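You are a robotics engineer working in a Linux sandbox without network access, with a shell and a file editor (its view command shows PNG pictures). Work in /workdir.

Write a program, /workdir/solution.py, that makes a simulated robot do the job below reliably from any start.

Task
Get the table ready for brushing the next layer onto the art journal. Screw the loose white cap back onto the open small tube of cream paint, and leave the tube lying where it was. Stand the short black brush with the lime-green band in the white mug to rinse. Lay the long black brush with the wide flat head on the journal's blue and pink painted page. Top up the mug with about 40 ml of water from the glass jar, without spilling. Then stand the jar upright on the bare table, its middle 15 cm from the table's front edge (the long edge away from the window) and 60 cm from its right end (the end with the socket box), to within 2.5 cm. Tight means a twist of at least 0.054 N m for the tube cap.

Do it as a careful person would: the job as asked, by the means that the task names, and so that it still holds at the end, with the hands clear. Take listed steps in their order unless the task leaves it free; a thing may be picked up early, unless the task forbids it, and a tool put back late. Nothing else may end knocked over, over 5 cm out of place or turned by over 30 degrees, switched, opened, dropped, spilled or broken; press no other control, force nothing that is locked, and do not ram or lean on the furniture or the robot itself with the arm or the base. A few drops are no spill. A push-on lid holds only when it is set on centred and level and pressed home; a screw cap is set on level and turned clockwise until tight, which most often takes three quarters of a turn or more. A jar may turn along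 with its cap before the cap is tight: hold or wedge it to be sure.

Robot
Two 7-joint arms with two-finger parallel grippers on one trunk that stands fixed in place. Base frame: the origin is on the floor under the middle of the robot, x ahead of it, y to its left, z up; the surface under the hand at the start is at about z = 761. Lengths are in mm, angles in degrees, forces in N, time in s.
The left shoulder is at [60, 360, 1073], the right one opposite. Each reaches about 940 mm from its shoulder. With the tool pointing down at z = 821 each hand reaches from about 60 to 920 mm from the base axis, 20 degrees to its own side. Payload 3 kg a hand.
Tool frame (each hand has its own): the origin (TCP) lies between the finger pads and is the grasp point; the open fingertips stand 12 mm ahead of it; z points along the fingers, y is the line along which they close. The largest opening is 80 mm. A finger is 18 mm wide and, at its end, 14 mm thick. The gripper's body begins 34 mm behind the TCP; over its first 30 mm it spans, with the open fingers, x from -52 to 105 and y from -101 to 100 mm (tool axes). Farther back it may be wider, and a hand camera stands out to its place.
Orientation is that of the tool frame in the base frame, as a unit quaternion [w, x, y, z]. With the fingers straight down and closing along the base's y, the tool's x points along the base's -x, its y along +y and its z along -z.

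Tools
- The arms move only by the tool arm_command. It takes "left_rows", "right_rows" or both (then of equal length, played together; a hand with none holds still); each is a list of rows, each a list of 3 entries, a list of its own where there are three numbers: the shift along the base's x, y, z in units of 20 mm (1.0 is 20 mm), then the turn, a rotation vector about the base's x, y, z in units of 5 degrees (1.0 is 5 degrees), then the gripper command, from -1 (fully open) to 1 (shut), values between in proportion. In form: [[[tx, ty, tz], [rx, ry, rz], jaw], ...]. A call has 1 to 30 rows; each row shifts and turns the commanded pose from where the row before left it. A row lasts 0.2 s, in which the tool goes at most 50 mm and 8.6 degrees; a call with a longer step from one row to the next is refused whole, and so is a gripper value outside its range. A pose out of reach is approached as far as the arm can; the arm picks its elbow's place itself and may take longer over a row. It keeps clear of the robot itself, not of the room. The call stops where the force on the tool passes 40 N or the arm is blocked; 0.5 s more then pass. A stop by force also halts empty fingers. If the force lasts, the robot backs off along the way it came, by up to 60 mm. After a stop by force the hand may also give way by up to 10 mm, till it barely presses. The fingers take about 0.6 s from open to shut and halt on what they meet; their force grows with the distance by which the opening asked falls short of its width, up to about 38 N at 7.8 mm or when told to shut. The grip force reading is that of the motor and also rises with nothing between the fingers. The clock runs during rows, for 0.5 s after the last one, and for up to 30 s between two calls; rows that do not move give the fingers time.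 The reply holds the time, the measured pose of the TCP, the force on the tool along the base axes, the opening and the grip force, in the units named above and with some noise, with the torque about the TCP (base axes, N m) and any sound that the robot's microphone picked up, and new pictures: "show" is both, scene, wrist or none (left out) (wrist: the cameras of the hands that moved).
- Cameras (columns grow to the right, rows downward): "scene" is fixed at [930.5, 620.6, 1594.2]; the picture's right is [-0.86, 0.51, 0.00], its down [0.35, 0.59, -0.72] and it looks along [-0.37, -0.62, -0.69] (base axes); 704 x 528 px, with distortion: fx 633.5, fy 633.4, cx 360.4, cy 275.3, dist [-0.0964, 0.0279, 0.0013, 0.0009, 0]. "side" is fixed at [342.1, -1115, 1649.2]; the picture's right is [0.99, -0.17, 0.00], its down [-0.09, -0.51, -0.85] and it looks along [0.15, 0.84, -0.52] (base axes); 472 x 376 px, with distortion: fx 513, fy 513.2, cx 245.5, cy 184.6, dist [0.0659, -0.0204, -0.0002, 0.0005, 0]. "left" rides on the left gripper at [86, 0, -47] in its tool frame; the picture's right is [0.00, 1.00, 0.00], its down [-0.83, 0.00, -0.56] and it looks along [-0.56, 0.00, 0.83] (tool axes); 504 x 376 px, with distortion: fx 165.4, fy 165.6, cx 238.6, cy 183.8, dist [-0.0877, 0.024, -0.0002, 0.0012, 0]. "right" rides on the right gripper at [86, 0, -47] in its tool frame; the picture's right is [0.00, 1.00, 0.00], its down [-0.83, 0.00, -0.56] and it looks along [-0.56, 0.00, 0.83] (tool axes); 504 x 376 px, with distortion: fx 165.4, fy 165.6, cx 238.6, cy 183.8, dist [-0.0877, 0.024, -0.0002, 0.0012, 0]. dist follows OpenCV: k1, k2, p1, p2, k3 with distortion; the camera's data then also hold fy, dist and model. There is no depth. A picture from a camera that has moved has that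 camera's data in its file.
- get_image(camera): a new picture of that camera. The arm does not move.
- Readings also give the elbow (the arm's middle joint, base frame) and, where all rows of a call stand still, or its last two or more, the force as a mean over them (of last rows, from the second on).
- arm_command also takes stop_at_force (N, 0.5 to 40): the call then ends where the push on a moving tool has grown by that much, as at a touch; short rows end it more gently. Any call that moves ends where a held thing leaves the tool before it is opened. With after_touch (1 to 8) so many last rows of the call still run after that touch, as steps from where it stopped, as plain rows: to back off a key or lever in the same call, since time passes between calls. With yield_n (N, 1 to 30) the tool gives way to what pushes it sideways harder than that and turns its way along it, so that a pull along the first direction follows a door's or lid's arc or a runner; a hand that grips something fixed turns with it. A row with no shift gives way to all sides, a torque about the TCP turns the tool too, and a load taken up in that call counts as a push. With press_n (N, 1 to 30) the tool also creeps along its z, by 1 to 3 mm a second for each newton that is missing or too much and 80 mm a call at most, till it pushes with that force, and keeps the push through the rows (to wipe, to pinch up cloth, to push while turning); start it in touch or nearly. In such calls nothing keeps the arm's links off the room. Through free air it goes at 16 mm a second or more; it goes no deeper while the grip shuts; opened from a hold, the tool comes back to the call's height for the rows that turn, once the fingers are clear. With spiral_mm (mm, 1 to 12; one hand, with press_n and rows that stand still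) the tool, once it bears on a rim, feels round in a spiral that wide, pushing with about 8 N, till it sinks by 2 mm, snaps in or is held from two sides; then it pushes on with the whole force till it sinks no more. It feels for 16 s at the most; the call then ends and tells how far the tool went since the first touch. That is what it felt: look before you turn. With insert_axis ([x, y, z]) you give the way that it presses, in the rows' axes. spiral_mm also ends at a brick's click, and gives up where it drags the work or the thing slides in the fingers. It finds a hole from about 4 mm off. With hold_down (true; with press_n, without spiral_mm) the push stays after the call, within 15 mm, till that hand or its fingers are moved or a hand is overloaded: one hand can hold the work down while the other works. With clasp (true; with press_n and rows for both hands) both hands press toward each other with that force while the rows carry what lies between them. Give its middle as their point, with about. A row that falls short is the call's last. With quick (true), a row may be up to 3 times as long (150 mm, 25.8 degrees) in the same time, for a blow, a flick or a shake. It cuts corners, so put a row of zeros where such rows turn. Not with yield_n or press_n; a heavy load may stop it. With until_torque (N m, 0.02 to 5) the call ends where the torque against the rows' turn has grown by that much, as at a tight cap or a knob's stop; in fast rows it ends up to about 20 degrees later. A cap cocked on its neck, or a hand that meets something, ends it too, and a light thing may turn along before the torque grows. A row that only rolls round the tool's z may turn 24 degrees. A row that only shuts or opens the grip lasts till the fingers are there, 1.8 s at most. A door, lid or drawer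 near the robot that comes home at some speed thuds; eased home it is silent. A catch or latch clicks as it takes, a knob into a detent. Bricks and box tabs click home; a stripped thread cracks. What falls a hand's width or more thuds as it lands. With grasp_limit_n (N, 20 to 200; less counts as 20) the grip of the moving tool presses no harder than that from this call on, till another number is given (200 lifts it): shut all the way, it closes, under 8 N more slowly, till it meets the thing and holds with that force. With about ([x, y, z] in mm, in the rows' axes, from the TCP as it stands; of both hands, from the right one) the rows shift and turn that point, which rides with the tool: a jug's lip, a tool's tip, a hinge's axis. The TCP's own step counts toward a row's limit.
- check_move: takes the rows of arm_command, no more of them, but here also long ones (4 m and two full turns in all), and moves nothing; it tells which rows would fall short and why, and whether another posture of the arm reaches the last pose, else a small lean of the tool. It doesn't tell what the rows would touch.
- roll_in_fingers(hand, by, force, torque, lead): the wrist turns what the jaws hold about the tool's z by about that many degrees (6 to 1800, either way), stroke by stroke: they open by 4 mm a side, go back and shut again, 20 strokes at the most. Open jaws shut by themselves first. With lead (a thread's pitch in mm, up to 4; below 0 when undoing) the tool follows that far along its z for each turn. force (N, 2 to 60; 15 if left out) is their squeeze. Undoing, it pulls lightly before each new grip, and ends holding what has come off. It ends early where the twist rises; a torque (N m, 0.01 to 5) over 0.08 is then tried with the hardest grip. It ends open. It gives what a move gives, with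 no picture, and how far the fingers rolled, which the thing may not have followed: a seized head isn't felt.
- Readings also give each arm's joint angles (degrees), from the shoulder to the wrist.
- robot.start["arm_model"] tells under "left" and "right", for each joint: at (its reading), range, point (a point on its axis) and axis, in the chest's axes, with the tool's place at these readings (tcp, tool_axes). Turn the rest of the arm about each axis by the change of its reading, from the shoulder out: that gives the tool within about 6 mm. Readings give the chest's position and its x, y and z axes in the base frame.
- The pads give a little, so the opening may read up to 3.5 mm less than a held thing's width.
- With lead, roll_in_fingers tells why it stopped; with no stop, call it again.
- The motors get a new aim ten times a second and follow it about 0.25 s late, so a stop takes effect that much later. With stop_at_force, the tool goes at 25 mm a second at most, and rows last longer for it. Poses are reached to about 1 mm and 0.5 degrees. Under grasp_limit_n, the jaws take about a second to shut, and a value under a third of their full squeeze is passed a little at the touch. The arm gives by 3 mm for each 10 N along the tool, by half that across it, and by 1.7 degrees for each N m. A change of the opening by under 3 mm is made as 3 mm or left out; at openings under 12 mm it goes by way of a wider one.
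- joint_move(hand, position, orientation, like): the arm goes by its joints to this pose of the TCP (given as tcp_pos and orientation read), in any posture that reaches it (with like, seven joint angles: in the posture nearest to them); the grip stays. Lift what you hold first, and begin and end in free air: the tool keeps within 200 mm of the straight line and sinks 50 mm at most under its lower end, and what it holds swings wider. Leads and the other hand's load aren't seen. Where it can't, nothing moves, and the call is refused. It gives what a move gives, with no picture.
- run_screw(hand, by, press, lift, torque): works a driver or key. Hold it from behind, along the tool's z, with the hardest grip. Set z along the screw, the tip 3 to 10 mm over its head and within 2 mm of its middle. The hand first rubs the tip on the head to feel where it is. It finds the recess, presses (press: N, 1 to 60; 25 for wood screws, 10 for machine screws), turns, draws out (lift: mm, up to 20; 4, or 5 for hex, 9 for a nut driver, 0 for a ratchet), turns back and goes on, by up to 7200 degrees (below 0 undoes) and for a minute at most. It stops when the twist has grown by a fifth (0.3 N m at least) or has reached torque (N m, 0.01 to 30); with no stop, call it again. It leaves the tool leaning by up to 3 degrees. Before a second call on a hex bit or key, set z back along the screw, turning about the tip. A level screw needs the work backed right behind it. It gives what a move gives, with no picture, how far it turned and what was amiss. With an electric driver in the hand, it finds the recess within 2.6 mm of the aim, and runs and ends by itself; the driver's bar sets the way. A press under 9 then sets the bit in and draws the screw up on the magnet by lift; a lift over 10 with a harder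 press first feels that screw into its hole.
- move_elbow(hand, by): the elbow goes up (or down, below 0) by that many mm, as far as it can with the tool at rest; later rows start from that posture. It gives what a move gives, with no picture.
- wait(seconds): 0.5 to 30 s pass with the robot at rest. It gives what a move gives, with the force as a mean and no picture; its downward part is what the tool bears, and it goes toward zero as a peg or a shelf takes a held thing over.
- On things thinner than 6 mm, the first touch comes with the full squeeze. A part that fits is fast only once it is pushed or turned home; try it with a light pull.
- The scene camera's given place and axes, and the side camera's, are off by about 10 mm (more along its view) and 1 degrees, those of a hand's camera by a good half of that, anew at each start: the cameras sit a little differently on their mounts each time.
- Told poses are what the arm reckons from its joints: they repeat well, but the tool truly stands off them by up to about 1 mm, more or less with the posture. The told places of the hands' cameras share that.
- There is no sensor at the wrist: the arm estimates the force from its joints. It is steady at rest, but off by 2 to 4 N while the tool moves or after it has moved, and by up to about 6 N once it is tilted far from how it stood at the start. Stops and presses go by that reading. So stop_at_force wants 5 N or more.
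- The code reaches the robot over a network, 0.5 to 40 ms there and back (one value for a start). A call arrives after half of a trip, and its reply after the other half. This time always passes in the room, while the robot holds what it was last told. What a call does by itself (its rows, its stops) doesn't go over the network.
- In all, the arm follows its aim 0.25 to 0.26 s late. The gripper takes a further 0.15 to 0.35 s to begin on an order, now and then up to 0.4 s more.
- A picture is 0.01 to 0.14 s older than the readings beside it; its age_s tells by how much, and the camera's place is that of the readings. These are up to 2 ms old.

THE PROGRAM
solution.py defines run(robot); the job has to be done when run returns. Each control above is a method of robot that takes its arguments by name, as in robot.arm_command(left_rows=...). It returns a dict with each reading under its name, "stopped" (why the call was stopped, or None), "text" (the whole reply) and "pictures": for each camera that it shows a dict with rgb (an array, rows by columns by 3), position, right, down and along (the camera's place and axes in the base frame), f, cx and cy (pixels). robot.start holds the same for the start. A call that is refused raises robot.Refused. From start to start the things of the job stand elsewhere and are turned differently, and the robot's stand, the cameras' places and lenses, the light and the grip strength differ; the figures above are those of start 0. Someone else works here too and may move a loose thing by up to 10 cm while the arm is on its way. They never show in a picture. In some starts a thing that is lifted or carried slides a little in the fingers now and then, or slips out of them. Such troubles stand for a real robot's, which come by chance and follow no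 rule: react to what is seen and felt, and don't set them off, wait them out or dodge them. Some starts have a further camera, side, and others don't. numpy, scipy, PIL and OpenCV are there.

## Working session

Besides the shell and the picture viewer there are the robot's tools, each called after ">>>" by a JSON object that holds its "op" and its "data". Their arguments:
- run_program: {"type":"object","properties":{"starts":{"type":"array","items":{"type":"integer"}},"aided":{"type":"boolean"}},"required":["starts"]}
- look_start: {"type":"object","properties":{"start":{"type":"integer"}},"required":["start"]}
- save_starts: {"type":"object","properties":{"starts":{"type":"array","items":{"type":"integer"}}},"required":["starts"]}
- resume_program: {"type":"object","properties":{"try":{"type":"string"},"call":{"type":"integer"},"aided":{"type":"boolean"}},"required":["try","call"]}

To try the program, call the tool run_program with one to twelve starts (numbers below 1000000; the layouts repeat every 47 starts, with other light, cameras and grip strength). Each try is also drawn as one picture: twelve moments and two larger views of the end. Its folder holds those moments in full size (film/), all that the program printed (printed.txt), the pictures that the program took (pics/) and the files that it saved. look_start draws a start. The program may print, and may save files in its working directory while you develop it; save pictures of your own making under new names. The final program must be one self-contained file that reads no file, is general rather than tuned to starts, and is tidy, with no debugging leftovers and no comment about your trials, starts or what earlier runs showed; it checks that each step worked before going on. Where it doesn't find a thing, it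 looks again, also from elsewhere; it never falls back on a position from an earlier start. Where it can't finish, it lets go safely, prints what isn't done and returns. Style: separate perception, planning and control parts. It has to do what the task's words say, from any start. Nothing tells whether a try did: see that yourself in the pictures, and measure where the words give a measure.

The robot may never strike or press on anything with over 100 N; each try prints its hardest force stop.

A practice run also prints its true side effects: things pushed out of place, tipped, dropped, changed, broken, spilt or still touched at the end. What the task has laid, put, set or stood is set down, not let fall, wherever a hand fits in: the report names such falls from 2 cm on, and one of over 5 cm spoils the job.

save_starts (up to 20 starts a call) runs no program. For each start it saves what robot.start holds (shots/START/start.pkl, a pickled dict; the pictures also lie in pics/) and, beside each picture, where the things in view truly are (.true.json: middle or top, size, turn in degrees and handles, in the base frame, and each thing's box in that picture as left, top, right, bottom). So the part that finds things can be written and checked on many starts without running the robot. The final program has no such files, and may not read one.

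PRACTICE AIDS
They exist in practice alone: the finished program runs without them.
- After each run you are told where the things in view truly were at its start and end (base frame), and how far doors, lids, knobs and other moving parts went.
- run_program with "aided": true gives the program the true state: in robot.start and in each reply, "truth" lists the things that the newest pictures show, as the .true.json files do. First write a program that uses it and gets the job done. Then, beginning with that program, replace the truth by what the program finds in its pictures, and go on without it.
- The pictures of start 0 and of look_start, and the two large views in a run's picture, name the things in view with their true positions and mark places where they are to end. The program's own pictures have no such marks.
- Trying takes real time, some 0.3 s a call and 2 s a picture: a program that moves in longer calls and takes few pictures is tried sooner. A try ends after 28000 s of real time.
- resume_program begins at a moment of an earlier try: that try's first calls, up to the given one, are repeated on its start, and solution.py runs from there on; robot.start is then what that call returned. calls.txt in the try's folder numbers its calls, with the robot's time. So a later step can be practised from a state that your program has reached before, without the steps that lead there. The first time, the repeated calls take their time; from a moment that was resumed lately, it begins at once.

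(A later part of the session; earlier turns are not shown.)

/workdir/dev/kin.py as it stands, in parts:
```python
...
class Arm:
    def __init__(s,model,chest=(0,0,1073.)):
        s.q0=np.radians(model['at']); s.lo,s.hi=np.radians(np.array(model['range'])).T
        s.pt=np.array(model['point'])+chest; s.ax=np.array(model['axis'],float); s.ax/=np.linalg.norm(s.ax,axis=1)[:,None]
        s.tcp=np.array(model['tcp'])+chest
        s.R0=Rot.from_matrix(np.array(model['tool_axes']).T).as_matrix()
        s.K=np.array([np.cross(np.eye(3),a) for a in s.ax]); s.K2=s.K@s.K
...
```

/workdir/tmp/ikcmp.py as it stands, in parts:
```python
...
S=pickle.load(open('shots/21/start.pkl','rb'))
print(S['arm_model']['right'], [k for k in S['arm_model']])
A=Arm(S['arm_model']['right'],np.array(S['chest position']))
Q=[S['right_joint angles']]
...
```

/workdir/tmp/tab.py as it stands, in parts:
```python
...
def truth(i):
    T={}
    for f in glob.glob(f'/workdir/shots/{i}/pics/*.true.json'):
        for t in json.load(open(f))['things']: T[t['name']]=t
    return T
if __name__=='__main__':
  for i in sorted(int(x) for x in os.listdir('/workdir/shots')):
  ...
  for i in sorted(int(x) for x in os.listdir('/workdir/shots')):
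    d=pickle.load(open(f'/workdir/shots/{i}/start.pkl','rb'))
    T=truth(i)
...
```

View /workdir/tmp/m1.png

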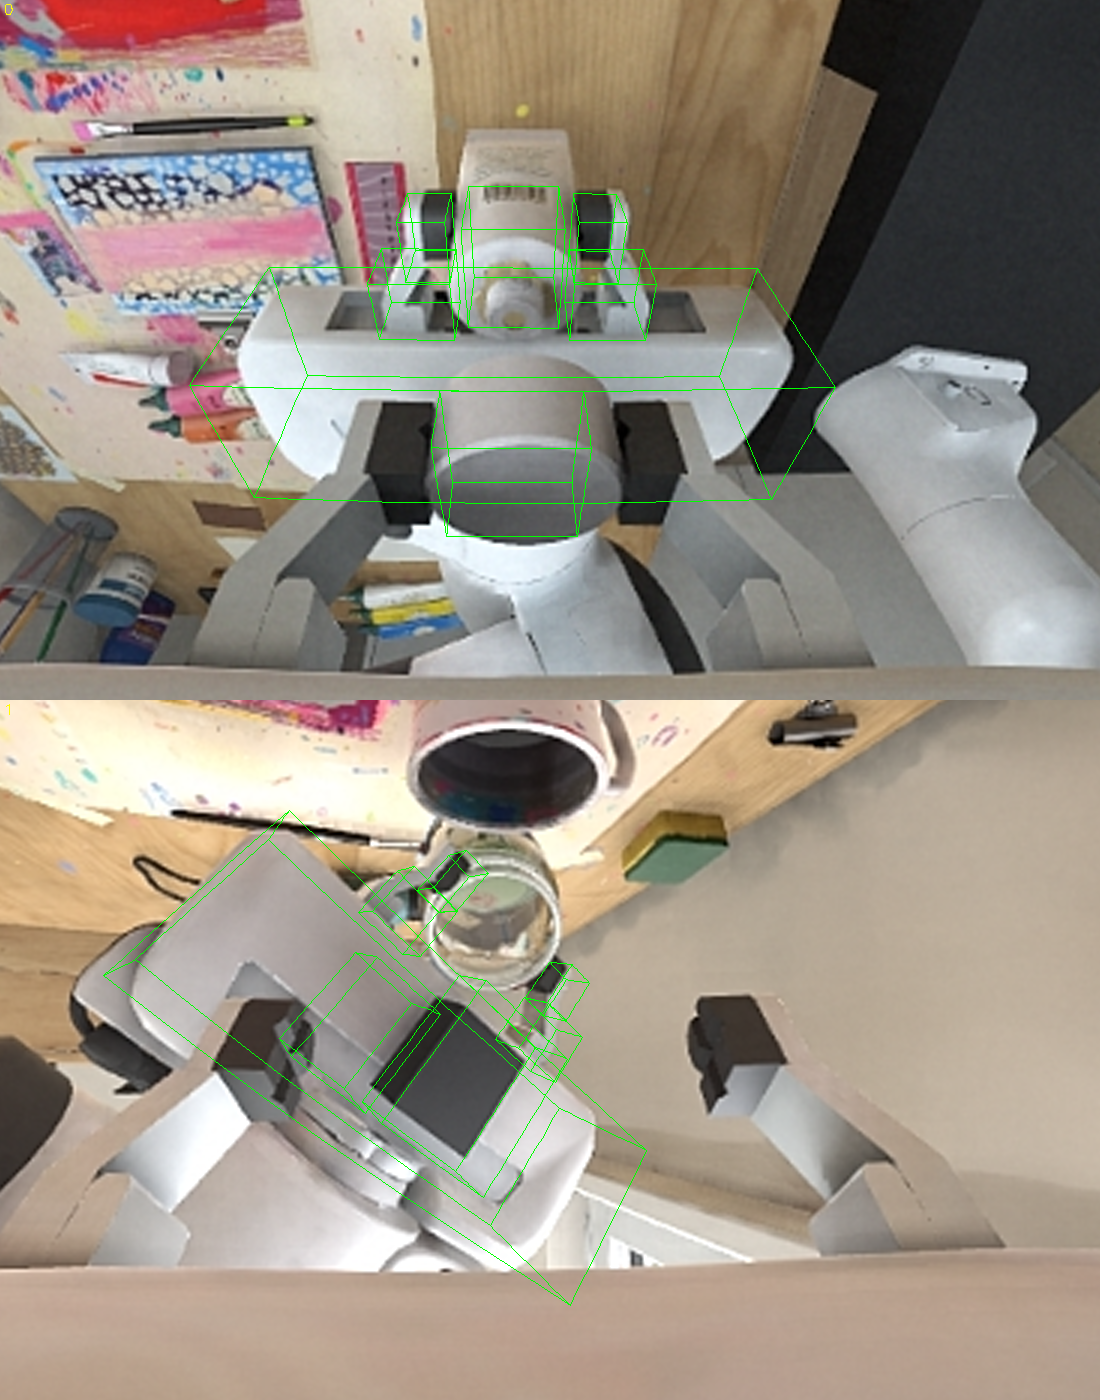

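```bash
mkdir -p /workdir/src && cd /workdir/src && cat > p1_geometry.py <<'E'
"""Gets the table ready for the next layer of the art journal.

The file has four parts: shared geometry, perception (pictures to measurements), planning
(measurements to tool routes) and control (routes to robot calls, with a check after each step).
Lengths are in mm, angles in degrees, volumes in ml; poses are 4x4 matrices in the base frame.
"""
import itertools
from dataclasses import dataclass, field, replace

import cv2
import numpy as np
from scipy import ndimage
from scipy.optimize import brentq, least_squares
from scipy.spatial.transform import Rotation

# ======================================================================================
# The job, the things and shared geometry
# ======================================================================================

POUR_ML = 40.0
JAR_FROM_FRONT, JAR_FROM_RIGHT = 150.0, 600.0
CAP_TORQUE = 0.1
NOMINAL_TABLE = 761.0

CAP_RADIUS, CAP_HEIGHT = 18.0, 19.0
TUBE_LENGTH, TUBE_RADIUS, TUBE_SLOPE = 132.0, 17.5, 7.5
MUG_RADIUS, MUG_BORE, MUG_HEIGHT, MUG_FLOOR, MUG_HANDLE = 43.0, 39.0, 97.0, 7.0, 76.0
JAR_RADIUS, JAR_NECK, JAR_HEIGHT = 35.5, 31.5, 128.0
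JAR_BORE = ((4.0, 33.0), (94.0, 33.0), (111.0, 28.0), (128.0, 28.0))
PAGE_LENGTH, PAGE_WIDTH, PAGE_HEIGHT = 210.0, 148.0, 10.0
BRUSH_LENGTH = {"short brush": 174.0, "long brush": 230.0}
BRUSH_RADIUS = {"short brush": 3.5, "long brush": 5.0}

UP = np.array([0.0, 0.0, 1.0])
TOOL_DOWN = np.diag([-1.0, 1.0, -1.0])
CAMERA_ON_TOOL = np.array([86.0, 0.0, -47.0])


@dataclass(frozen=True)
class Spot:
    """Where a thing is on the table. The yaw points to its neck, bristles or handle."""
    x: float
    y: float
    yaw: float = 0.0

    @property
    def along(self):
        return heading(self.yaw)

    def point(self, z, ahead=0.0):
        return np.array([self.x, self.y, z]) + np.multiply.outer(ahead, self.along)

    def distance(self, other):
        return float(np.hypot(self.x - other.x, self.y - other.y))


@dataclass
class Scene:
    """All that is known of the table."""
    table: float = NOMINAL_TABLE
    things: dict = field(default_factory=dict)
    clutter: np.ndarray = None
    standing_brush: np.ndarray = None
    jar_goal: Spot = None


def unit(v):
    v = np.asarray(v, float)
    return v / np.maximum(np.linalg.norm(v, axis=-1, keepdims=True), 1e-9)


def wrap(degrees):
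    return (degrees + 180.0) % 360.0 - 180.0


def heading(yaw):
    a = np.radians(yaw)
    return np.stack([np.cos(a), np.sin(a), np.zeros_like(a)], -1)


def yaw_of(v):
    return np.degrees(np.arctan2(v[..., 1], v[..., 0]))


def rotation(vector):
    """Rotation matrices from rotation vectors in degrees."""
    vector = np.asarray(vector, float)
    return Rotation.from_rotvec(np.radians(vector).reshape(-1, 3)).as_matrix().reshape(vector.shape + (3,))


def rotation_vector(matrix):
    return np.degrees(Rotation.from_matrix(matrix.reshape(-1, 3, 3)).as_rotvec()).reshape(matrix.shape[:-1])


def turn(axis, degrees):
    return rotation(np.asarray(axis, float) * np.asarray(degrees, float)[..., None])


def tool_axes(yaw=0.0, pitch=0.0, roll=0.0):
    """Fingers down, then leant towards the yaw by the pitch. At roll 0 the camera trails."""
    return turn(UP, yaw) @ turn([0, -1, 0], pitch) @ TOOL_DOWN @ turn(UP, roll)


def pose(position, axes):
    position = np.asarray(position, float)
    result = np.zeros(np.broadcast_shapes(position.shape[:-1], axes.shape[:-2]) + (4, 4))
    result[..., :3, :3], result[..., :3, 3], result[..., 3, 3] = axes, position, 1.0
    return result


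def shifted(poses, offset):
    return pose(poses[..., :3, 3] + offset, poses[..., :3, :3])


def carried(poses, points):
    """Points given in the frame of the poses, in the base frame."""
    return points @ np.swapaxes(poses[..., :3, :3], -1, -2) + poses[..., None, :3, 3]


def difference(a, b):
    """The shift and the rotation vector that lead from pose a to pose b."""
    return b[..., :3, 3] - a[..., :3, 3], rotation_vector(b[..., :3, :3] @ np.swapaxes(a[..., :3, :3], -1, -2))


def between(a, b, share):
    shift, spin = difference(a, b)
    return pose(a[..., :3, 3] + shift * share, rotation(spin * share) @ a[..., :3, :3])


def frame_of(spot):
    return pose(spot.point(0.0), turn(UP, spot.yaw))


def combinations(*choices):
    """One array for each list of choices; together they run through every combination."""
    return [grid.ravel() for grid in np.meshgrid(*map(np.asarray, choices), indexing="ij")]


def ring(radius, z, count=24):
    return heading(np.linspace(0, 360, count, endpoint=False)) * radius + UP * z


class Grid:
    """A square lattice over the table; rows run along x and columns along y."""

    def __init__(self, x0, x1, y0, y1, step):
        self.origin, self.step = np.array([x0, y0], float), step
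        self.shape = (int((x1 - x0) / step) + 1, int((y1 - y0) / step) + 1)

    @classmethod
    def around(cls, spot, reach, step):
        return cls(spot.x - reach, spot.x + reach, spot.y - reach, spot.y + reach, step)

    def points(self, z):
        xy = np.moveaxis(np.indices(self.shape), 0, -1) * self.step + self.origin
        return np.dstack([xy, np.full(self.shape, float(z))])

    def place(self, row, column):
        return np.stack([row, column], -1) * self.step + self.origin

    def cells(self, points):
        index = np.rint((points[..., :2] - self.origin) / self.step).astype(np.int32)
        return index[..., 0].clip(0, self.shape[0] - 1), index[..., 1].clip(0, self.shape[1] - 1)


CLUTTER_GRID = Grid(160, 1120, -720, 720, 4.0)


E
cat > p3_planning.py <<'E'
# ======================================================================================
# Planning
# ======================================================================================

SIDES = ("left", "right")
TRAVEL_HEIGHT = 330.0
FINGER_TIP, FINGER_HALF_WIDTH, FINGER_THICKNESS = 12.0, 9.0, 14.0
JAR_GRIP_HEIGHT, JAR_SETTLING = 120.0, 4.5


def box_points(low, high, spacing):
    axes = [np.linspace(a, b, int(np.ceil((b - a) / spacing)) + 1) for a, b in zip(low, high)]
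    points = np.stack(combinations(*axes), -1)
    return points[((points == low) | (points == high)).any(1)]


HAND_BODY = np.vstack([box_points([-24, -102, -100], [24, 102, -34], 24),
                       box_points([-52, -22, -85], [-26, 22, -34], 26),
                       box_points([62, -24, -95], [106, 24, -34], 24)]
                      + [ring(52, z, 12) for z in (-110, -140, -170)])
ARM_BALL = np.vstack([ring(62, 0, 12), ring(44, -44, 8), [[0, 0, -62]]])
JAR_SHELL = np.vstack([ring(JAR_RADIUS, z, 16) for z in (0, 24, 48, 72, 96)]
                      + [ring(JAR_NECK, z, 16) for z in (112, JAR_HEIGHT)])


def finger_points(opening):
    inner = opening / 2
    one = np.vstack([box_points([-FINGER_HALF_WIDTH, inner, -8], [FINGER_HALF_WIDTH, inner + FINGER_THICKNESS, FINGER_TIP], 10),
                     box_points([-10, inner, -34], [10, inner + 26, -20], 20)])
    return np.vstack([one, one * [1, -1, 1]])


class Arm:
    """Kinematics of one arm, for many postures at once."""

    def __init__(self, model, chest, side):
        self.side = side
        self.rest = np.radians(model["at"])
        self.low, self.high = np.radians(model["range"]).T
        self.points = carried(chest, np.array(model["point"]))
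        self.axes = unit(model["axis"]) @ chest[:3, :3].T
        self.tool = chest @ pose(model["tcp"], Rotation.from_matrix(np.transpose(model["tool_axes"])).as_matrix())
        self.cross = np.array([np.cross(np.eye(3), axis) for axis in self.axes])
        self.shoulder = self.points[0]

    def forward(self, q):
        """The tool's pose and each joint's point and axis."""
        axes, origin = np.tile(np.eye(3), (len(q), 1, 1)), np.zeros((len(q), 3))
        joints, spins = [], []
        for angle, point, axis, cross in zip((q - self.rest).T[..., None, None], self.points, self.axes, self.cross):
            joints.append(axes @ point + origin)
            spins.append(axes @ axis)
            axes = axes @ (np.eye(3) + np.sin(angle) * cross + (1 - np.cos(angle)) * (cross @ cross))
            origin = joints[-1] - axes @ point
        return pose(origin, axes) @ self.tool, np.stack(joints, 1), np.stack(spins, 1)

    def approach(self, q, goal, rounds):
        """Least joint motion towards the goal, as the robot makes it; joint limits are not applied."""
        lever = 200.0
        for remaining in range(rounds, -1, -1):
            tool, joints, spins = self.forward(q)
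            shift, spin = difference(tool, goal)
            error = np.hstack([shift, lever * np.radians(spin)])
            if not remaining:
                return q, np.linalg.norm(error, axis=1), joints
            rates = np.concatenate([np.cross(spins, tool[:, None, :3, 3] - joints), lever * spins], 2)
            damping = np.eye(6) * (25 + 0.02 * (error ** 2).sum(1))[:, None, None]
            step = (rates @ np.linalg.solve(np.swapaxes(rates, 1, 2) @ rates + damping, error[..., None]))[..., 0]
            q = q + step * np.minimum(1, 0.4 / np.abs(step).max(1).clip(1e-9))[:, None]

    def postures(self, goals, swivels):
        """One posture for each goal, found from an elbow swung sideways by the swivel."""
        q = np.tile([0.0, 40, 0, 95, 0, 50, 0], (len(goals), 1))
        q[:, 0] = yaw_of(goals[:, :3, 3] - self.shoulder) - 0.7 * swivels
        q[:, 2], q[:, 4] = swivels, -0.8 * swivels
        q = np.radians(q)
        facing = np.swapaxes(self.forward(q)[0][:, :3, :3], 1, 2) @ goals[:, :3, :3]
        q[:, 6] = np.arctan2(facing[:, 1, 0] - facing[:, 0, 1], facing[:, 0, 0] + facing[:, 1, 1])
        q, error, _ = self.approach(q, goals, 22)
        middle = (self.low + self.high) / 2
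        return middle + np.radians(wrap(np.degrees(q - middle))), error

    def strain(self, q, joints):
        """Cost of nearing a joint limit, full stretch or the trunk; infinite beyond them."""
        room = np.degrees(np.minimum(q - self.low, self.high - q))
        room[:, 3] = np.minimum(room[:, 3], np.degrees(q[:, 3]) - 30)
        inward = (200 - joints[:, 3, 1] * np.sign(self.shoulder[1])).clip(0)
        cost = ((1 - room / 15).clip(0) ** 2).sum(1) * 4 + (inward / 100) ** 2
        return np.where(room.min(1) < 2, np.inf, cost)

    def roughly_reaches(self, goals):
        wrist = goals[..., :3, 3] - 207 * goals[..., :3, 2]
        return np.linalg.norm(wrist - self.shoulder, axis=-1) < 820


class Relief:
    """Heights of all that stands on the table, also grown by a few safety margins."""
    GRID = Grid(160, 1120, -720, 720, 2.0)
    MARGINS = (0.0, 4.0, 8.0, 16.0)

    def __init__(self, scene, without=()):
        self.table = scene.table
        self.xy = self.GRID.points(0)[..., :2]
        self.height = np.zeros(self.GRID.shape, np.float32)
        if scene.clutter is not None:
            self.height[:] = scene.clutter[CLUTTER_GRID.cells(self.xy)]
        for name, spot in scene.things.items():
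            if name not in without:
                self.add_thing(name, spot)
        if scene.standing_brush is not None and "short brush" not in without:
            foot, top = scene.standing_brush - UP * self.table
            self.add_rod(foot + (top - foot) / 2 + UP * 6, top + UP * 6, 8)
        self.grown = [self.grow(margin) for margin in self.MARGINS]

    def add_thing(self, name, spot):
        if name == "page":
            local = np.abs((self.xy - [spot.x, spot.y]) @ turn(UP, spot.yaw)[:2, :2])
            self.lift((local < [PAGE_LENGTH / 2 - 2, PAGE_WIDTH / 2 - 2]).all(-1), PAGE_HEIGHT)
        elif name == "mug":
            self.add_rod(spot.point(MUG_HEIGHT), spot.point(MUG_HEIGHT), MUG_RADIUS)
            self.add_rod(spot.point(MUG_HEIGHT - 8), spot.point(MUG_HEIGHT - 14, MUG_HANDLE - 8), 9)
        elif name == "jar":
            self.add_rod(spot.point(JAR_HEIGHT), spot.point(JAR_HEIGHT), JAR_RADIUS)
        elif name == "cap":
            self.add_rod(spot.point(CAP_HEIGHT), spot.point(CAP_HEIGHT), CAP_RADIUS)
        elif name == "tube":
            self.add_rod(spot.point(15, 20 - TUBE_LENGTH / 2), spot.point(38, TUBE_LENGTH / 2 - 15), 22)
        else:
            half, radius = BRUSH_LENGTH[name] / 2, BRUSH_RADIUS[name]
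            self.add_rod(spot.point(2 * radius + 1, -half), spot.point(2 * radius + 1, half), radius + 1)

    def add_rod(self, a, b, radius):
        span, offset = (b - a)[:2], self.xy - a[:2]
        share = (offset @ span / max(span @ span, 1e-9)).clip(0, 1)
        self.lift(np.linalg.norm(offset - share[..., None] * span, axis=-1) <= radius, a[2] + share * (b[2] - a[2]))

    def lift(self, where, height):
        self.height = np.maximum(self.height, np.where(where, height, 0)).astype(np.float32)

    def grow(self, margin):
        size = 2 * int(margin / self.GRID.step) + 1
        grown = cv2.dilate(self.height, cv2.getStructuringElement(cv2.MORPH_ELLIPSE, (size, size)))
        return np.where(grown > 0, grown + margin / 2 + self.table, -np.inf)

    def risk(self, points, costs, floor):
        """For each set of points, the cost of the narrowest margin that it enters."""
        cells, z = self.GRID.cells(points), points[..., 2]
        risk = np.where((z < self.table + floor).any(-1), np.inf, 0.0)
        for grown, cost in zip(self.grown, costs):
            risk = np.maximum(risk, np.where((z < grown[cells]).any(-1), cost, 0.0))
        return risk

    def hand_risk(self, poses, opening):
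        return (self.risk(carried(poses, HAND_BODY), (np.inf, np.inf, 4, 1), 9)
                + self.risk(carried(poses, finger_points(opening)), (np.inf, 1.5, 0.5, 0), 0))

    def load_risk(self, poses, load):
        return self.risk(carried(poses, load), (np.inf, 1, 0.3, 0), -3)

    def arm_risk(self, joints):
        elbow, wrist, flange = joints[:, 3], joints[:, 4], joints[:, 6]
        balls = np.stack([flange, wrist] + [wrist + (elbow - wrist) * share for share in (0.2, 0.4, 0.7, 1.0)], 1)
        return self.risk((balls[:, :, None] + ARM_BALL).reshape(len(joints), -1, 3), (np.inf, np.inf, np.inf, 2), 20)

    def is_free(self, points, margin=16.0):
        return np.isinf(self.grown[self.MARGINS.index(margin)][self.GRID.cells(points)]).all(-1)


@dataclass
class Options:
    """Many routes of one shape for one arm: named tool poses in order, and what each route costs."""
    arm: Arm
    poses: dict
    cost: np.ndarray
    opening: float
    tightest: str
    load: np.ndarray = None
    loaded: tuple = ()
    notes: dict = field(default_factory=dict)

    def subset(self, chosen):
        return replace(self, poses={name: value[chosen] for name, value in self.poses.items()}, cost=self.cost[chosen],
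                       load=None if self.load is None else self.load[chosen],
                       notes={name: value[chosen] for name, value in self.notes.items()})

    def risk(self, relief, poses, names):
        risk = relief.hand_risk(poses, self.opening)
        return risk + relief.load_risk(poses, self.load) if set(names) <= set(self.loaded) else risk

    def screened(self, relief):
        """The routes whose named poses are near enough and clear, cheapest first."""
        options = self.subset(np.all([self.arm.roughly_reaches(p) for p in self.poses.values()], 0) & np.isfinite(self.cost))
        risk = np.zeros(len(options.cost))
        for name in sorted(self.poses, key=lambda name: name != self.tightest):
            risk = np.maximum(risk, options.risk(relief, options.poses[name], [name]))
            options, risk = options.subset(np.isfinite(risk)), risk[np.isfinite(risk)]
        return options.subset(np.argsort(options.cost + risk, kind="stable"))

    def traced(self, relief, q, names):
        """Follows the named poses from the postures q; gives the end postures and the worst cost on the way."""
        worst = np.zeros(len(q))
        for a, b in zip(names, names[1:]):
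            shift, spin = difference(self.poses[a], self.poses[b])
            steps = int(max(np.linalg.norm(shift, axis=1).max() / 30, np.linalg.norm(spin, axis=1).max() / 10)) + 1
            for share in np.arange(1, steps + 1) / steps:
                goals = between(self.poses[a], self.poses[b], share)
                q, error, joints = self.arm.approach(q, goals, 4)
                cost = self.arm.strain(q, joints) + relief.arm_risk(joints) + self.risk(relief, goals, [a, b])
                worst = np.maximum(worst, np.where(error > 2, np.inf, cost))
        return q, worst


@dataclass
class Route:
    """One chosen route and the posture in which the arm has to begin it."""
    side: str
    poses: dict
    posture: np.ndarray
    cost: float
    opening: float
    notes: dict


def feasible_routes(options, relief, posture=None, batches=4, size=60):
    """Traces the most promising options. With a posture the routes begin in it, else in the best of several."""
    options, routes = options.screened(relief), []
    names = list(options.poses)
    pivot = 0 if posture is not None else names.index(options.tightest)
    if posture is None and len(options.cost):
        options = options.subset(np.arange(min(len(options.cost), 1500)))
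        options = options.subset(options.arm.postures(options.poses[options.tightest], np.zeros(len(options.cost)))[1] < 12)
    for first in range(0, min(len(options.cost), batches * size), size):
        if routes and min(route.cost for route in routes) < options.cost[first] + 1:
            break
        index = np.arange(first, min(first + size, len(options.cost)))
        if posture is None:
            index, swivels = combinations(index, [-70.0, -35.0, 0.0, 35.0, 70.0])
            q, error = options.arm.postures(options.poses[options.tightest][index], swivels)
            usable = (error < 0.5) & np.isfinite(options.arm.strain(q, options.arm.forward(q)[1]))
            index, q = index[usable], q[usable]
        else:
            q = np.tile(posture, (len(index), 1))
        if not len(index):
            continue
        batch = options.subset(index)
        start, before = batch.traced(relief, q, names[pivot::-1])
        cost = batch.cost + np.maximum(before, batch.traced(relief, q, names[pivot:])[1])
        routes += [Route(options.arm.side, {name: batch.poses[name][i] for name in names}, start[i], cost[i], batch.opening,
                         {name: value[i] for name, value in batch.notes.items()}) for i in np.flatnonzero(np.isfinite(cost))]
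    return sorted(routes, key=lambda route: route.cost)


def overhead(arm, poses, height):
    """Easy poses at the given height, from which the hand can come down to these poses."""
    offset = poses[..., :3, 3] - arm.shoulder
    distance = np.linalg.norm(offset[..., :2], axis=-1, keepdims=True)
    position = arm.shoulder + offset * distance.clip(330, 700) / distance
    position[..., 2] = height
    fingers = poses[..., :3, 2]
    lean = np.degrees(np.arccos((-fingers[..., 2]).clip(-1, 1)))
    return pose(position, turn(unit(np.cross(UP, fingers)), 0.4 * lean) @ poses[..., :3, :3])


def descent(arm, table, final, approach):
    """The poses by which a hand comes from travel height to a final pose."""
    above = shifted(approach, UP * 90)
    return {"entry": overhead(arm, above, table + TRAVEL_HEIGHT), "above": above, "near": approach, "final": final}


def cheapest(route_lists):
    return min(itertools.chain(*route_lists), key=lambda route: route.cost, default=None)


def plan_cap_grip(arm, scene):
    yaw, = combinations(np.arange(-165.0, 181, 15))
    grips = pose(scene.things["cap"].point(scene.table + FINGER_TIP + 1.5), tool_axes(yaw))
    poses = descent(arm, scene.table, grips, shifted(grips, UP * 45))
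    return cheapest([feasible_routes(Options(arm, poses, np.abs(yaw) / 180, 56, "final"), Relief(scene, ["cap"]))])


def plan_tube_grip(arm, scene):
    tube = scene.things["tube"]
    grips = pose(tube.point(scene.table + 14.5, [21.0]), tool_axes(tube.yaw, TUBE_SLOPE))
    poses = descent(arm, scene.table, grips, shifted(grips, UP * 55))
    return cheapest([feasible_routes(Options(arm, poses, np.zeros(1), 66, "final"), Relief(scene, ["tube"]))])


def plan_tube_showing(arm, scene):
    """Holds the tube neck up in front of the chest, where the other hand comes at it from above."""
    x, yaw = combinations([470.0, 430, 390], [-90.0, -75, -105])
    shown = pose(np.stack([x, 0 * x, 0 * x + scene.table + 200], -1), tool_axes(yaw, 90))
    poses = {"entry": shifted(shown, UP * 110), "final": shown}
    cost = np.abs(yaw + 90) / 30 + (470 - x) / 100
    return cheapest([feasible_routes(Options(arm, poses, cost, 40, "final"), Relief(scene, ["tube", "cap"]))])


def plan_reaching(arm, scene, final, rise, without=(), opening=40):
    """Comes straight down to one given pose."""
    poses = descent(arm, scene.table, final[None], shifted(final[None], UP * rise))
    return cheapest([feasible_routes(Options(arm, poses, np.zeros(1), opening, "final"), Relief(scene, without))])


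def brush_grips(arm, scene, name, from_tip, cost_of, skew=0.0):
    """Pinches of a lying brush. The notes hold where its tip and its end then are in the tool frame."""
    brush, length = scene.things[name], BRUSH_LENGTH[name]
    reach, pitch, roll = combinations(from_tip, [0.0, -12, 12, -22, 22, -30, 30, -37, 37, -44, 44], [0.0, 180])
    lean = np.radians(np.abs(pitch))
    position = brush.point(scene.table + 0.8, length / 2 - reach)
    position[:, 2] += FINGER_TIP * np.cos(lean) + FINGER_HALF_WIDTH * np.sin(lean)
    grips = pose(position, tool_axes(brush.yaw, pitch, roll))
    held = carried(np.linalg.inv(grips), brush.point(scene.table + BRUSH_RADIUS[name], [length / 2, -length / 2]))
    grips = pose(position, tool_axes(brush.yaw + skew, pitch, roll))
    poses = descent(arm, scene.table, grips, shifted(grips, UP * 40))
    cost = cost_of(reach) + (np.abs(pitch) / 25) ** 2 + abs(skew) / 10
    return Options(arm, poses, cost, 2 * BRUSH_RADIUS[name] - 2, "final", notes={"held": held, "shape": np.stack([reach, pitch, roll], -1)})


def rod_points(ends):
    return ends[..., :1, :] + np.linspace(0, 1, 24)[:, None] * (ends[..., 1:, :] - ends[..., :1, :])


def plan_laying(arm, scene, name, held, middles, yaws, cost):
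    """Lays a held brush level with its middle at one of the given points."""
    along = unit(held[0] - held[1])
    across = unit(np.array([0.0, 1, 0]) - along * along[1])
    normal = np.cross(along, across)
    sign = -np.sign(normal[2])
    axes = turn(UP, yaws) @ np.stack([along, across * sign, normal * sign])
    finals = pose(middles + UP * BRUSH_RADIUS[name] - axes @ held.mean(0), axes)
    lowest = carried(finals, finger_points(10))[..., 2].min(1)
    finals = shifted(finals, UP * (middles[:, 2] + 0.8 - lowest).clip(0)[:, None])
    options = Options(arm, descent(arm, scene.table, finals, shifted(finals, UP * 40)), cost, 24, "final",
                      np.tile(rod_points(held), (len(cost), 1, 1)), ("entry", "above", "near", "final"),
                      {"middle": middles, "yaw": yaws})
    return cheapest([feasible_routes(options, Relief(scene, [name]))])


def plan_laying_on_page(arm, scene, held):
    page = scene.things["page"]
    slant, flip, aside = combinations([27.0, -27, 15, -15, 0], [0.0, 180], [0.0, -15, 15])
    middles = page.point(scene.table + PAGE_HEIGHT) + aside[:, None] * heading(page.yaw + 90)
    cost = (27 - np.abs(slant)) / 20 + np.abs(aside) / 10
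    return plan_laying(arm, scene, "long brush", held, middles, page.yaw + slant + flip, cost)


def leaning_brush(scene, azimuth, lean):
    """The tip and the end of the short brush when it leans in the mug, just short of the rim."""
    depth = MUG_HEIGHT - MUG_FLOOR
    back = depth * np.tan(np.radians(lean)) - (MUG_BORE - 9)
    foot = scene.things["mug"].point(scene.table + MUG_FLOOR + 3) - heading(azimuth) * back[..., None]
    axis = heading(azimuth) * np.sin(np.radians(lean))[..., None] + UP * np.cos(np.radians(lean))[..., None]
    return np.stack([foot, foot + axis * BRUSH_LENGTH["short brush"]], -2)


def standing_options(arm, scene, held, azimuth_costs):
    """Ways to stand the held short brush in the mug; azimuth_costs rates the sides that it may lean to."""
    index, lean, spin = combinations(np.arange(len(azimuth_costs)), [31.0, 24, 16], np.arange(0.0, 360, 20))
    azimuth = index * 360.0 / len(azimuth_costs)
    ends = leaning_brush(scene, azimuth, lean)
    down, along = unit(ends[:, 0] - ends[:, 1]), unit(held[0] - held[1])
    across = unit(np.array([0.0, 1, 0]) - along * along[1])
    level = np.einsum("nij,nj->ni", turn(down, spin), heading(azimuth + 90))
    axes = np.stack([down, level, np.cross(down, level)], -1) @ np.stack([along, across, np.cross(along, across)])
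    finals = pose(ends[:, 0] - axes @ held[0], axes)
    centred = scene.things["mug"].point(scene.table + MUG_HEIGHT + 20) - ends[:, 0]
    near, clear = shifted(finals, centred), shifted(finals, -32 * axes[..., 2])
    poses = {"entry": overhead(arm, near, scene.table + TRAVEL_HEIGHT + 30), "near": near, "final": finals,
             "clear": clear, "exit": shifted(clear, UP * 110)}
    cost = azimuth_costs[index] + (31 - lean) / 10 + np.where(axes[:, 2, 2] > -0.15, np.inf, 1.5 * (1 + axes[:, 2, 2]))
    return Options(arm, poses, cost, 30, "final", np.tile(rod_points(held), (len(cost), 1, 1)), ("entry", "near"),
                   {"ends": ends, "azimuth": azimuth, "lean": lean})


def plan_standing(arm, scene, held, azimuth_costs, relief=None):
    relief = relief or Relief(scene, ["short brush"])
    return cheapest([feasible_routes(standing_options(arm, scene, held, azimuth_costs), relief)])


def plan_brush_grip(arms, scene, name, from_tip, cost_of, sequel, skews=(0.0,)):
    """The cheapest pinch for which the sequel, a planner for the held brush, also finds a route."""
    relief, best, tried = Relief(scene, [name]), None, set()
    routes = [route for arm in arms.values() for skew in skews
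              for route in feasible_routes(brush_grips(arm, scene, name, from_tip, cost_of, skew), relief, size=250)]
    for route in sorted(routes, key=lambda route: route.cost):
        shape = (route.side, *route.notes["shape"])
        if shape in tried:
            continue
        if best and (route.cost + 1.5 > best.cost or len(tried) > 10):
            break
        tried.add(shape)
        following = sequel(arms[route.side], route.notes["held"])
        if following and (best is None or route.cost + following.cost < best.cost):
            best = replace(route, cost=route.cost + following.cost)
    return best


def jar_grips(yaw, pitch):
    """Tool poses on the jar's neck, in the frame of the jar's base."""
    return pose(UP * JAR_GRIP_HEIGHT - 3 * heading(yaw), tool_axes(yaw, pitch))


def lip_height(tilt):
    """How high over the mug's rim the lip has to be for the jar's wall to clear the rim."""
    tilt = np.radians(tilt)
    return np.maximum(21.0, 5 + 26 / np.tan(tilt) + 7.5 / np.sin(tilt))


def tipped_jar(scene, direction, tilt, back=17.0, height=None):
    """Poses of the jar's base with its lip over the mug; its x axis points the way that it tips."""
    height = lip_height(tilt) if height is None else height
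    lip = scene.things["mug"].point(scene.table + MUG_HEIGHT + height) - back * heading(direction)
    axes = turn(UP, direction) @ turn([0, 1, 0], tilt)
    return pose(lip - axes @ [JAR_BORE[-1][1], 0, JAR_HEIGHT], axes)


def pouring_options(arm, scene, tilts, fetch=True):
    """Ways to take the jar by its neck and tip it over the mug, between the fingertips and one finger."""
    jar, mug = (scene.things[name].point(scene.table) for name in ("jar", "mug"))
    swerve, pitch, hand, slant = combinations([0.0, -25, 25, -50, 50] if fetch else [0.0], [55.0, 45, 35], [-1.0, 1],
                                              [0.0, -15, 15, -30, 30, -45, 45, -65, 65, -85])
    direction = yaw_of(mug - arm.shoulder) + hand * (90 + slant)
    in_jar = shifted(jar_grips(-45 * hand, pitch), UP * JAR_SETTLING)
    grips = shifted(jar_grips(yaw_of(jar - arm.shoulder) + swerve, pitch), jar)
    poses = {}
    if fetch:
        forward = heading(yaw_of(grips[:, :3, 2]))
        poses = {"entry": overhead(arm, grips, scene.table + TRAVEL_HEIGHT), "above": shifted(grips, UP * 70 - 35 * forward),
                 "near": shifted(grips, UP * 42 - 25 * forward), "final": grips, "lifted": shifted(grips, UP * 115)}
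    poses["beside"] = tipped_jar(scene, direction, 0.0, 60, 140) @ in_jar
    poses["leaning"] = tipped_jar(scene, direction, 25.0, 30, 75) @ in_jar
    for name, tilt in zip(("brim", "flowing", "peak"), tilts):
        poses[name] = tipped_jar(scene, direction, tilt) @ in_jar
    cost = np.abs(swerve) / 60 + np.abs(slant) / 90 + np.abs(pitch - 50) / 15
    return Options(arm, poses, cost, 80 if fetch else 62, "peak", carried(np.linalg.inv(in_jar), JAR_SHELL),
                   ("lifted", "beside", "leaning", "brim", "flowing", "peak"), {"direction": direction, "in jar": in_jar})


def plan_pouring(arms, scene, tilts):
    relief = Relief(scene, ["jar"])
    return cheapest(feasible_routes(pouring_options(arm, scene, tilts), relief, batches=8) for arm in arms.values())


def rate_leaning_sides(arms, scene, count=12):
    """For each side to which the brush may lean in the mug, the cost of the best pour that it leaves open."""
    relief, tilts = Relief(scene, ["jar", "short brush"]), (42.0, 62.0, 85.0)
    routes = [route for arm in arms.values() for route in feasible_routes(pouring_options(arm, scene, tilts), relief, size=300)]
    costs = np.full(count, 30.0)
    for route in routes:
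        poses = np.array([route.poses[name] for name in ("beside", "leaning", "brim", "flowing", "peak")])
        solid = np.vstack([HAND_BODY, finger_points(62), carried(np.linalg.inv(route.notes["in jar"]), JAR_SHELL)])
        swept = carried(poses, solid).reshape(-1, 3)
        swept = swept[swept[:, 2] < scene.table + 220]
        ends = leaning_brush(scene, *combinations(np.arange(count) * 360.0 / count, [20.0, 38.0]))
        gap = np.linalg.norm(rod_points(ends)[:, 14::3, None] - swept, axis=-1).reshape(count, -1).min(1)
        costs = np.minimum(costs, route.cost + ((55 - gap).clip(0) / 10) ** 2)
    return costs - costs.min()


def plan_jar_setting(arm, scene, start, posture, in_jar, goal):
    """Carries the upright jar from where the hand is to the goal."""
    yaw, bow = combinations(np.arange(-180.0, 180, 15), [0.0, -120, 120])
    finals = pose(goal.point(scene.table), turn(UP, yaw)) @ in_jar
    above, starts = shifted(finals, UP * 115), np.tile(start, (len(yaw), 1, 1))
    midway = shifted(between(starts, above, 0.5), bow[:, None] * unit(np.cross(UP, above[0, :3, 3] - start[:3, 3])))
    clear = shifted(finals, UP * 42 - 25 * heading(yaw_of(finals[:, :3, 2])))
    poses = {"start": starts, "midway": midway, "above": above, "final": finals, "clear": clear, "exit": shifted(clear, UP * 120)}
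    cost = np.linalg.norm(difference(starts, finals)[1], axis=1) / 180 + np.abs(bow) / 200
    load = np.tile(carried(np.linalg.inv(in_jar), JAR_SHELL), (len(yaw), 1, 1))
    options = Options(arm, poses, cost, 80, "final", load, ("start", "midway", "above", "final"))
    return cheapest([feasible_routes(options, Relief(scene, ["jar"]), posture, size=72)])


def jar_volume(tilt, surface):
    """What the tilted jar holds below a level surface, given by its height over the middle of the base."""
    z = np.linspace(JAR_BORE[0][0], JAR_HEIGHT, 250)
    radius, tilt = np.interp(z, *np.transpose(JAR_BORE)), np.radians(max(tilt, 0.01))
    cut = ((z * np.cos(tilt) - surface) / np.sin(tilt) / radius).clip(-1, 1)
    return float((radius ** 2 * (np.arccos(cut) - cut * np.sqrt(1 - cut ** 2))).mean() * (z[-1] - z[0]) / 1000)


def brimful(tilt):
    """What the jar holds at this tilt with the water just at the lip."""
    return jar_volume(tilt, JAR_HEIGHT * np.cos(np.radians(tilt)) - JAR_BORE[-1][1] * np.sin(np.radians(tilt)))


def brim_tilt(volume):
    return brentq(lambda tilt: brimful(tilt) - np.clip(volume, 15, brimful(15)), 10, 100)


E
cat > ../dev/truthscene.py <<'E'
def spots_from_truth(T):
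    S={}
    for t in T:
        n=t['name']; c=t.get('centre')
        if n=='small cream paint tube': S['tube']=Spot(c[0],c[1],t['yaw']+90)
        elif n=='tube cap' and 33<t['size'][0]<40 and t['size'][2]<25: S['cap']=Spot(c[0],c[1])
        elif n in('lime-banded brush','wide flat brush'):
            p=np.array(c)+heading(t['yaw'])*(5.5 if 'lime' in n else 8); S['short brush' if 'lime' in n else 'long brush']=Spot(p[0],p[1],t['yaw'])
        elif n=='rinsing mug':
            p=np.array(c)-heading(t['yaw']+90)*16.5; S['mug']=Spot(p[0],p[1],t['yaw']+90)
        elif n=='water jar': S['jar']=Spot(c[0],c[1])
        elif n=='art journal': S['page']=Spot(c[0],c[1],t['yaw']+90)
    return S
def truth_clutter(dx,dy):
    r=Relief(Scene()); o=np.array([dx,dy,0.])
    r.add_rod(np.array([640,-375,55.])+o,np.array([845,-367,55.])+o,27)
    for a,b in (([610,278,15],[780,300,36]),([610,340,15],[780,340,36]),([745,258,36],[880,255,15])): r.add_rod(np.array(a)+o,np.array(b)+o,26)
    r.add_rod(np.array([645,210,22.])+o,np.array([695,210,22.])+o,22)
    return r.height[::2,::2].copy()
def truth_scene(T):
    S=spots_from_truth(T); dx,dy=round((S['page'].x-667)/50)*50,round((S['page'].y-122)/50)*50
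    S.setdefault('cap',Spot(400+dx,40+dy)); S.setdefault('tube',Spot(430+dx,180+dy))
    return Scene(761.,S,truth_clutter(dx,dy),None,Spot(365+dx,-150+dy))
E
cat > ../tmp/plantest.py <<'E'
import sys,time,pickle,json,glob
for f in ('src/p1_geometry.py','src/p3_planning.py','dev/truthscene.py'): exec(compile(open('/workdir/'+f).read(),f,'exec'))
def load(i):
    S=pickle.load(open(f'/workdir/shots/{i}/start.pkl','rb'))
    T=[t for f in glob.glob(f'/workdir/shots/{i}/pics/*.true.json') for t in json.load(open(f))['things']]
    chest=pose(S['chest position'],np.eye(3))
    return truth_scene(T),{s:Arm(S['arm_model'][s],chest,s) for s in SIDES}
def d(r,*k):
    if r is None: return 'NONE'
    f=r.poses['final']; return f"{r.side[0]} c{r.cost:.1f} p{np.degrees(np.arccos(-f[2,2])):.0f} "+' '.join(str(np.round(r.notes[x]).astype(int)) for x in k)
if __name__=='__main__':
  for i in map(int,sys.argv[1:]):
    sc,arms=load(i); t0=time.time(); o=[]
    o.append(d(plan_cap_grip(arms['right'],sc))); o.append(d(plan_tube_grip(arms['left'],sc))); o.append(d(plan_tube_showing(arms['left'],sc)))
    t1=time.time(); az=rate_leaning_sides(arms,sc); t2=time.time()
    rel=Relief(sc,['short brush'])
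    g=plan_brush_grip(arms,sc,'short brush',[152.,140,162],lambda s:abs(s-152)/15,lambda a,h:plan_standing(a,sc,h,az,rel)); o.append('lime '+d(g,'shape'))
    if g:
        s=plan_standing(arms[g.side],sc,g.notes['held'],az); o.append(d(s,'azimuth','lean')+f" az{az[int(s.notes['azimuth']/30)]:.1f}"); sc.standing_brush=s.notes['ends']
    sc.things.pop('short brush'); t3=time.time()
    g=plan_brush_grip(arms,sc,'long brush',[110.,85,135,60,160,185],lambda s:(abs(s-110)/35)**2,lambda a,h:plan_laying_on_page(a,sc,h)); o.append('wide '+d(g,'shape'))
    sc.things.pop('long brush'); t4=time.time()
    p=plan_pouring(arms,sc,(48.,62.,80.)); o.append('pour '+d(p,'direction'))
    if p:
        a=arms[p.side]; q=p.posture[None]; N=list(p.poses); N=N[:N.index('beside')+1]
        for x,y in zip(N,N[1:]):
            for s in np.linspace(0,1,12): q=a.approach(q,between(p.poses[x],p.poses[y],s)[None],4)[0]
        o.append(d(plan_jar_setting(a,sc,p.poses['beside'],q[0],p.notes['in jar'],sc.jar_goal)))
    print(i,' | '.join(o),np.diff([t0,t1,t2,t3,t4,time.time()]).round(),flush=True)
E
cd .. && export OMP_NUM_THREADS=1 OPENBLAS_NUM_THREADS=1; python tmp/plantest.py 0 1 21
```

```text
0 r c0.0 p0  | l c0.0 p8  | l c0.0 p90  | lime l c1.6 p0 [152   0   0] | l c1.6 p66 0 24 az0.0 | wide r c0.0 pnan [110   0   0] | pour l c0.3 p55 72 | l c2.0 p55  [1. 0. 1. 1. 1.]
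1 r c0.0 p0  | l c0.0 p8  | l c0.0 p90  | lime r c0.9 p0 [152   0   0] | r c0.9 p67 90 31 az0.0 | wide r c0.0 p0 [110   0   0] | pour NONE [1. 0. 1. 1. 0.]
21 r c0.0 p0  | l c0.0 p8  | l c0.0 p90  | lime l c0.7 p0 [152   0   0] | l c0.7 p59 0 31 az0.0 | wide NONE | pour r c0.3 p45 116 | r c0.3 p45  [0. 3. 1. 0. 1.]/workdir/tmp/plantest.py:10: RuntimeWarning: invalid value encountered in arccos
  f=r.poses['final']; return f"{r.side[0]} c{r.cost:.1f} p{np.degrees(np.arccos(-f[2,2])):.0f} "+' '.join(str(np.round(r.notes[x]).astype(int)) for x in k)
```

```bash
cd /workdir && cat > tmp/dbg1.py <<'E'
from plantest import *
sc,arms=load(int(sys.argv[1])); sc.things.pop('short brush'); sc.things.pop('long brush')
rel=Relief(sc,['jar'])
for s,a in arms.items():
    o=pouring_options(a,sc,(48.,62.,80.)); print(s,len(o.cost))
    for n,p in o.poses.items():
        q,e=a.postures(p,np.zeros(len(p))); 
        print('  ',n,a.roughly_reaches(p).sum(),'hand',np.isfinite(rel.hand_risk(p,80)).sum(),'load',np.isfinite(rel.load_risk(p,o.load)).sum(),'ik',(e<1).sum(),'strain',((e<1)&np.isfinite(a.strain(q,a.forward(q)[1]))).sum(),'arm',((e<1)&np.isfinite(rel.arm_risk(a.forward(q)[1]))).sum())
    print(len(o.screened(rel).cost),len(feasible_routes(o,rel)))
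E
export OMP_NUM_THREADS=1 OPENBLAS_NUM_THREADS=1; python tmp/dbg1.py 1
```

```text
left 300
   entry 300 hand 300 load 300 ik 300 strain 300 arm 300
   above 80 hand 300 load 300 ik 0 strain 0 arm 0
   near 20 hand 280 load 300 ik 0 strain 0 arm 0
   final 0 hand 240 load 0 ik 0 strain 0 arm 0
   lifted 0 hand 300 load 300 ik 0 strain 0 arm 0
   beside 110 hand 300 load 300 ik 70 strain 70 arm 70
   leaning 20 hand 300 load 270 ik 0 strain 0 arm 0
   brim 0 hand 300 load 270 ik 0 strain 0 arm 0
   flowing 0 hand 300 load 300 ik 0 strain 0 arm 0
   peak 0 hand 290 load 300 ik 0 strain 0 arm 0
0 0
right 300
   entry 300 hand 300 load 300 ik 300 strain 300 arm 300
   above 300 hand 300 load 300 ik 300 strain 300 arm 300
   near 300 hand 300 load 300 ik 300 strain 300 arm 300
   final 300 hand 300 load 0 ik 300 strain 300 arm 300
   lifted 300 hand 300 load 300 ik 300 strain 300 arm 300
   beside 170 hand 300 load 300 ik 150 strain 150 arm 150
   leaning 170 hand 300 load 270 ik 160 strain 140 arm 160
   brim 150 hand 300 load 270 ik 70 strain 70 arm 70
   flowing 170 hand 300 load 300 ik 100 strain 80 arm 100
   peak 150 hand 295 load 300 ik 120 strain 105 arm 120
25 0
```

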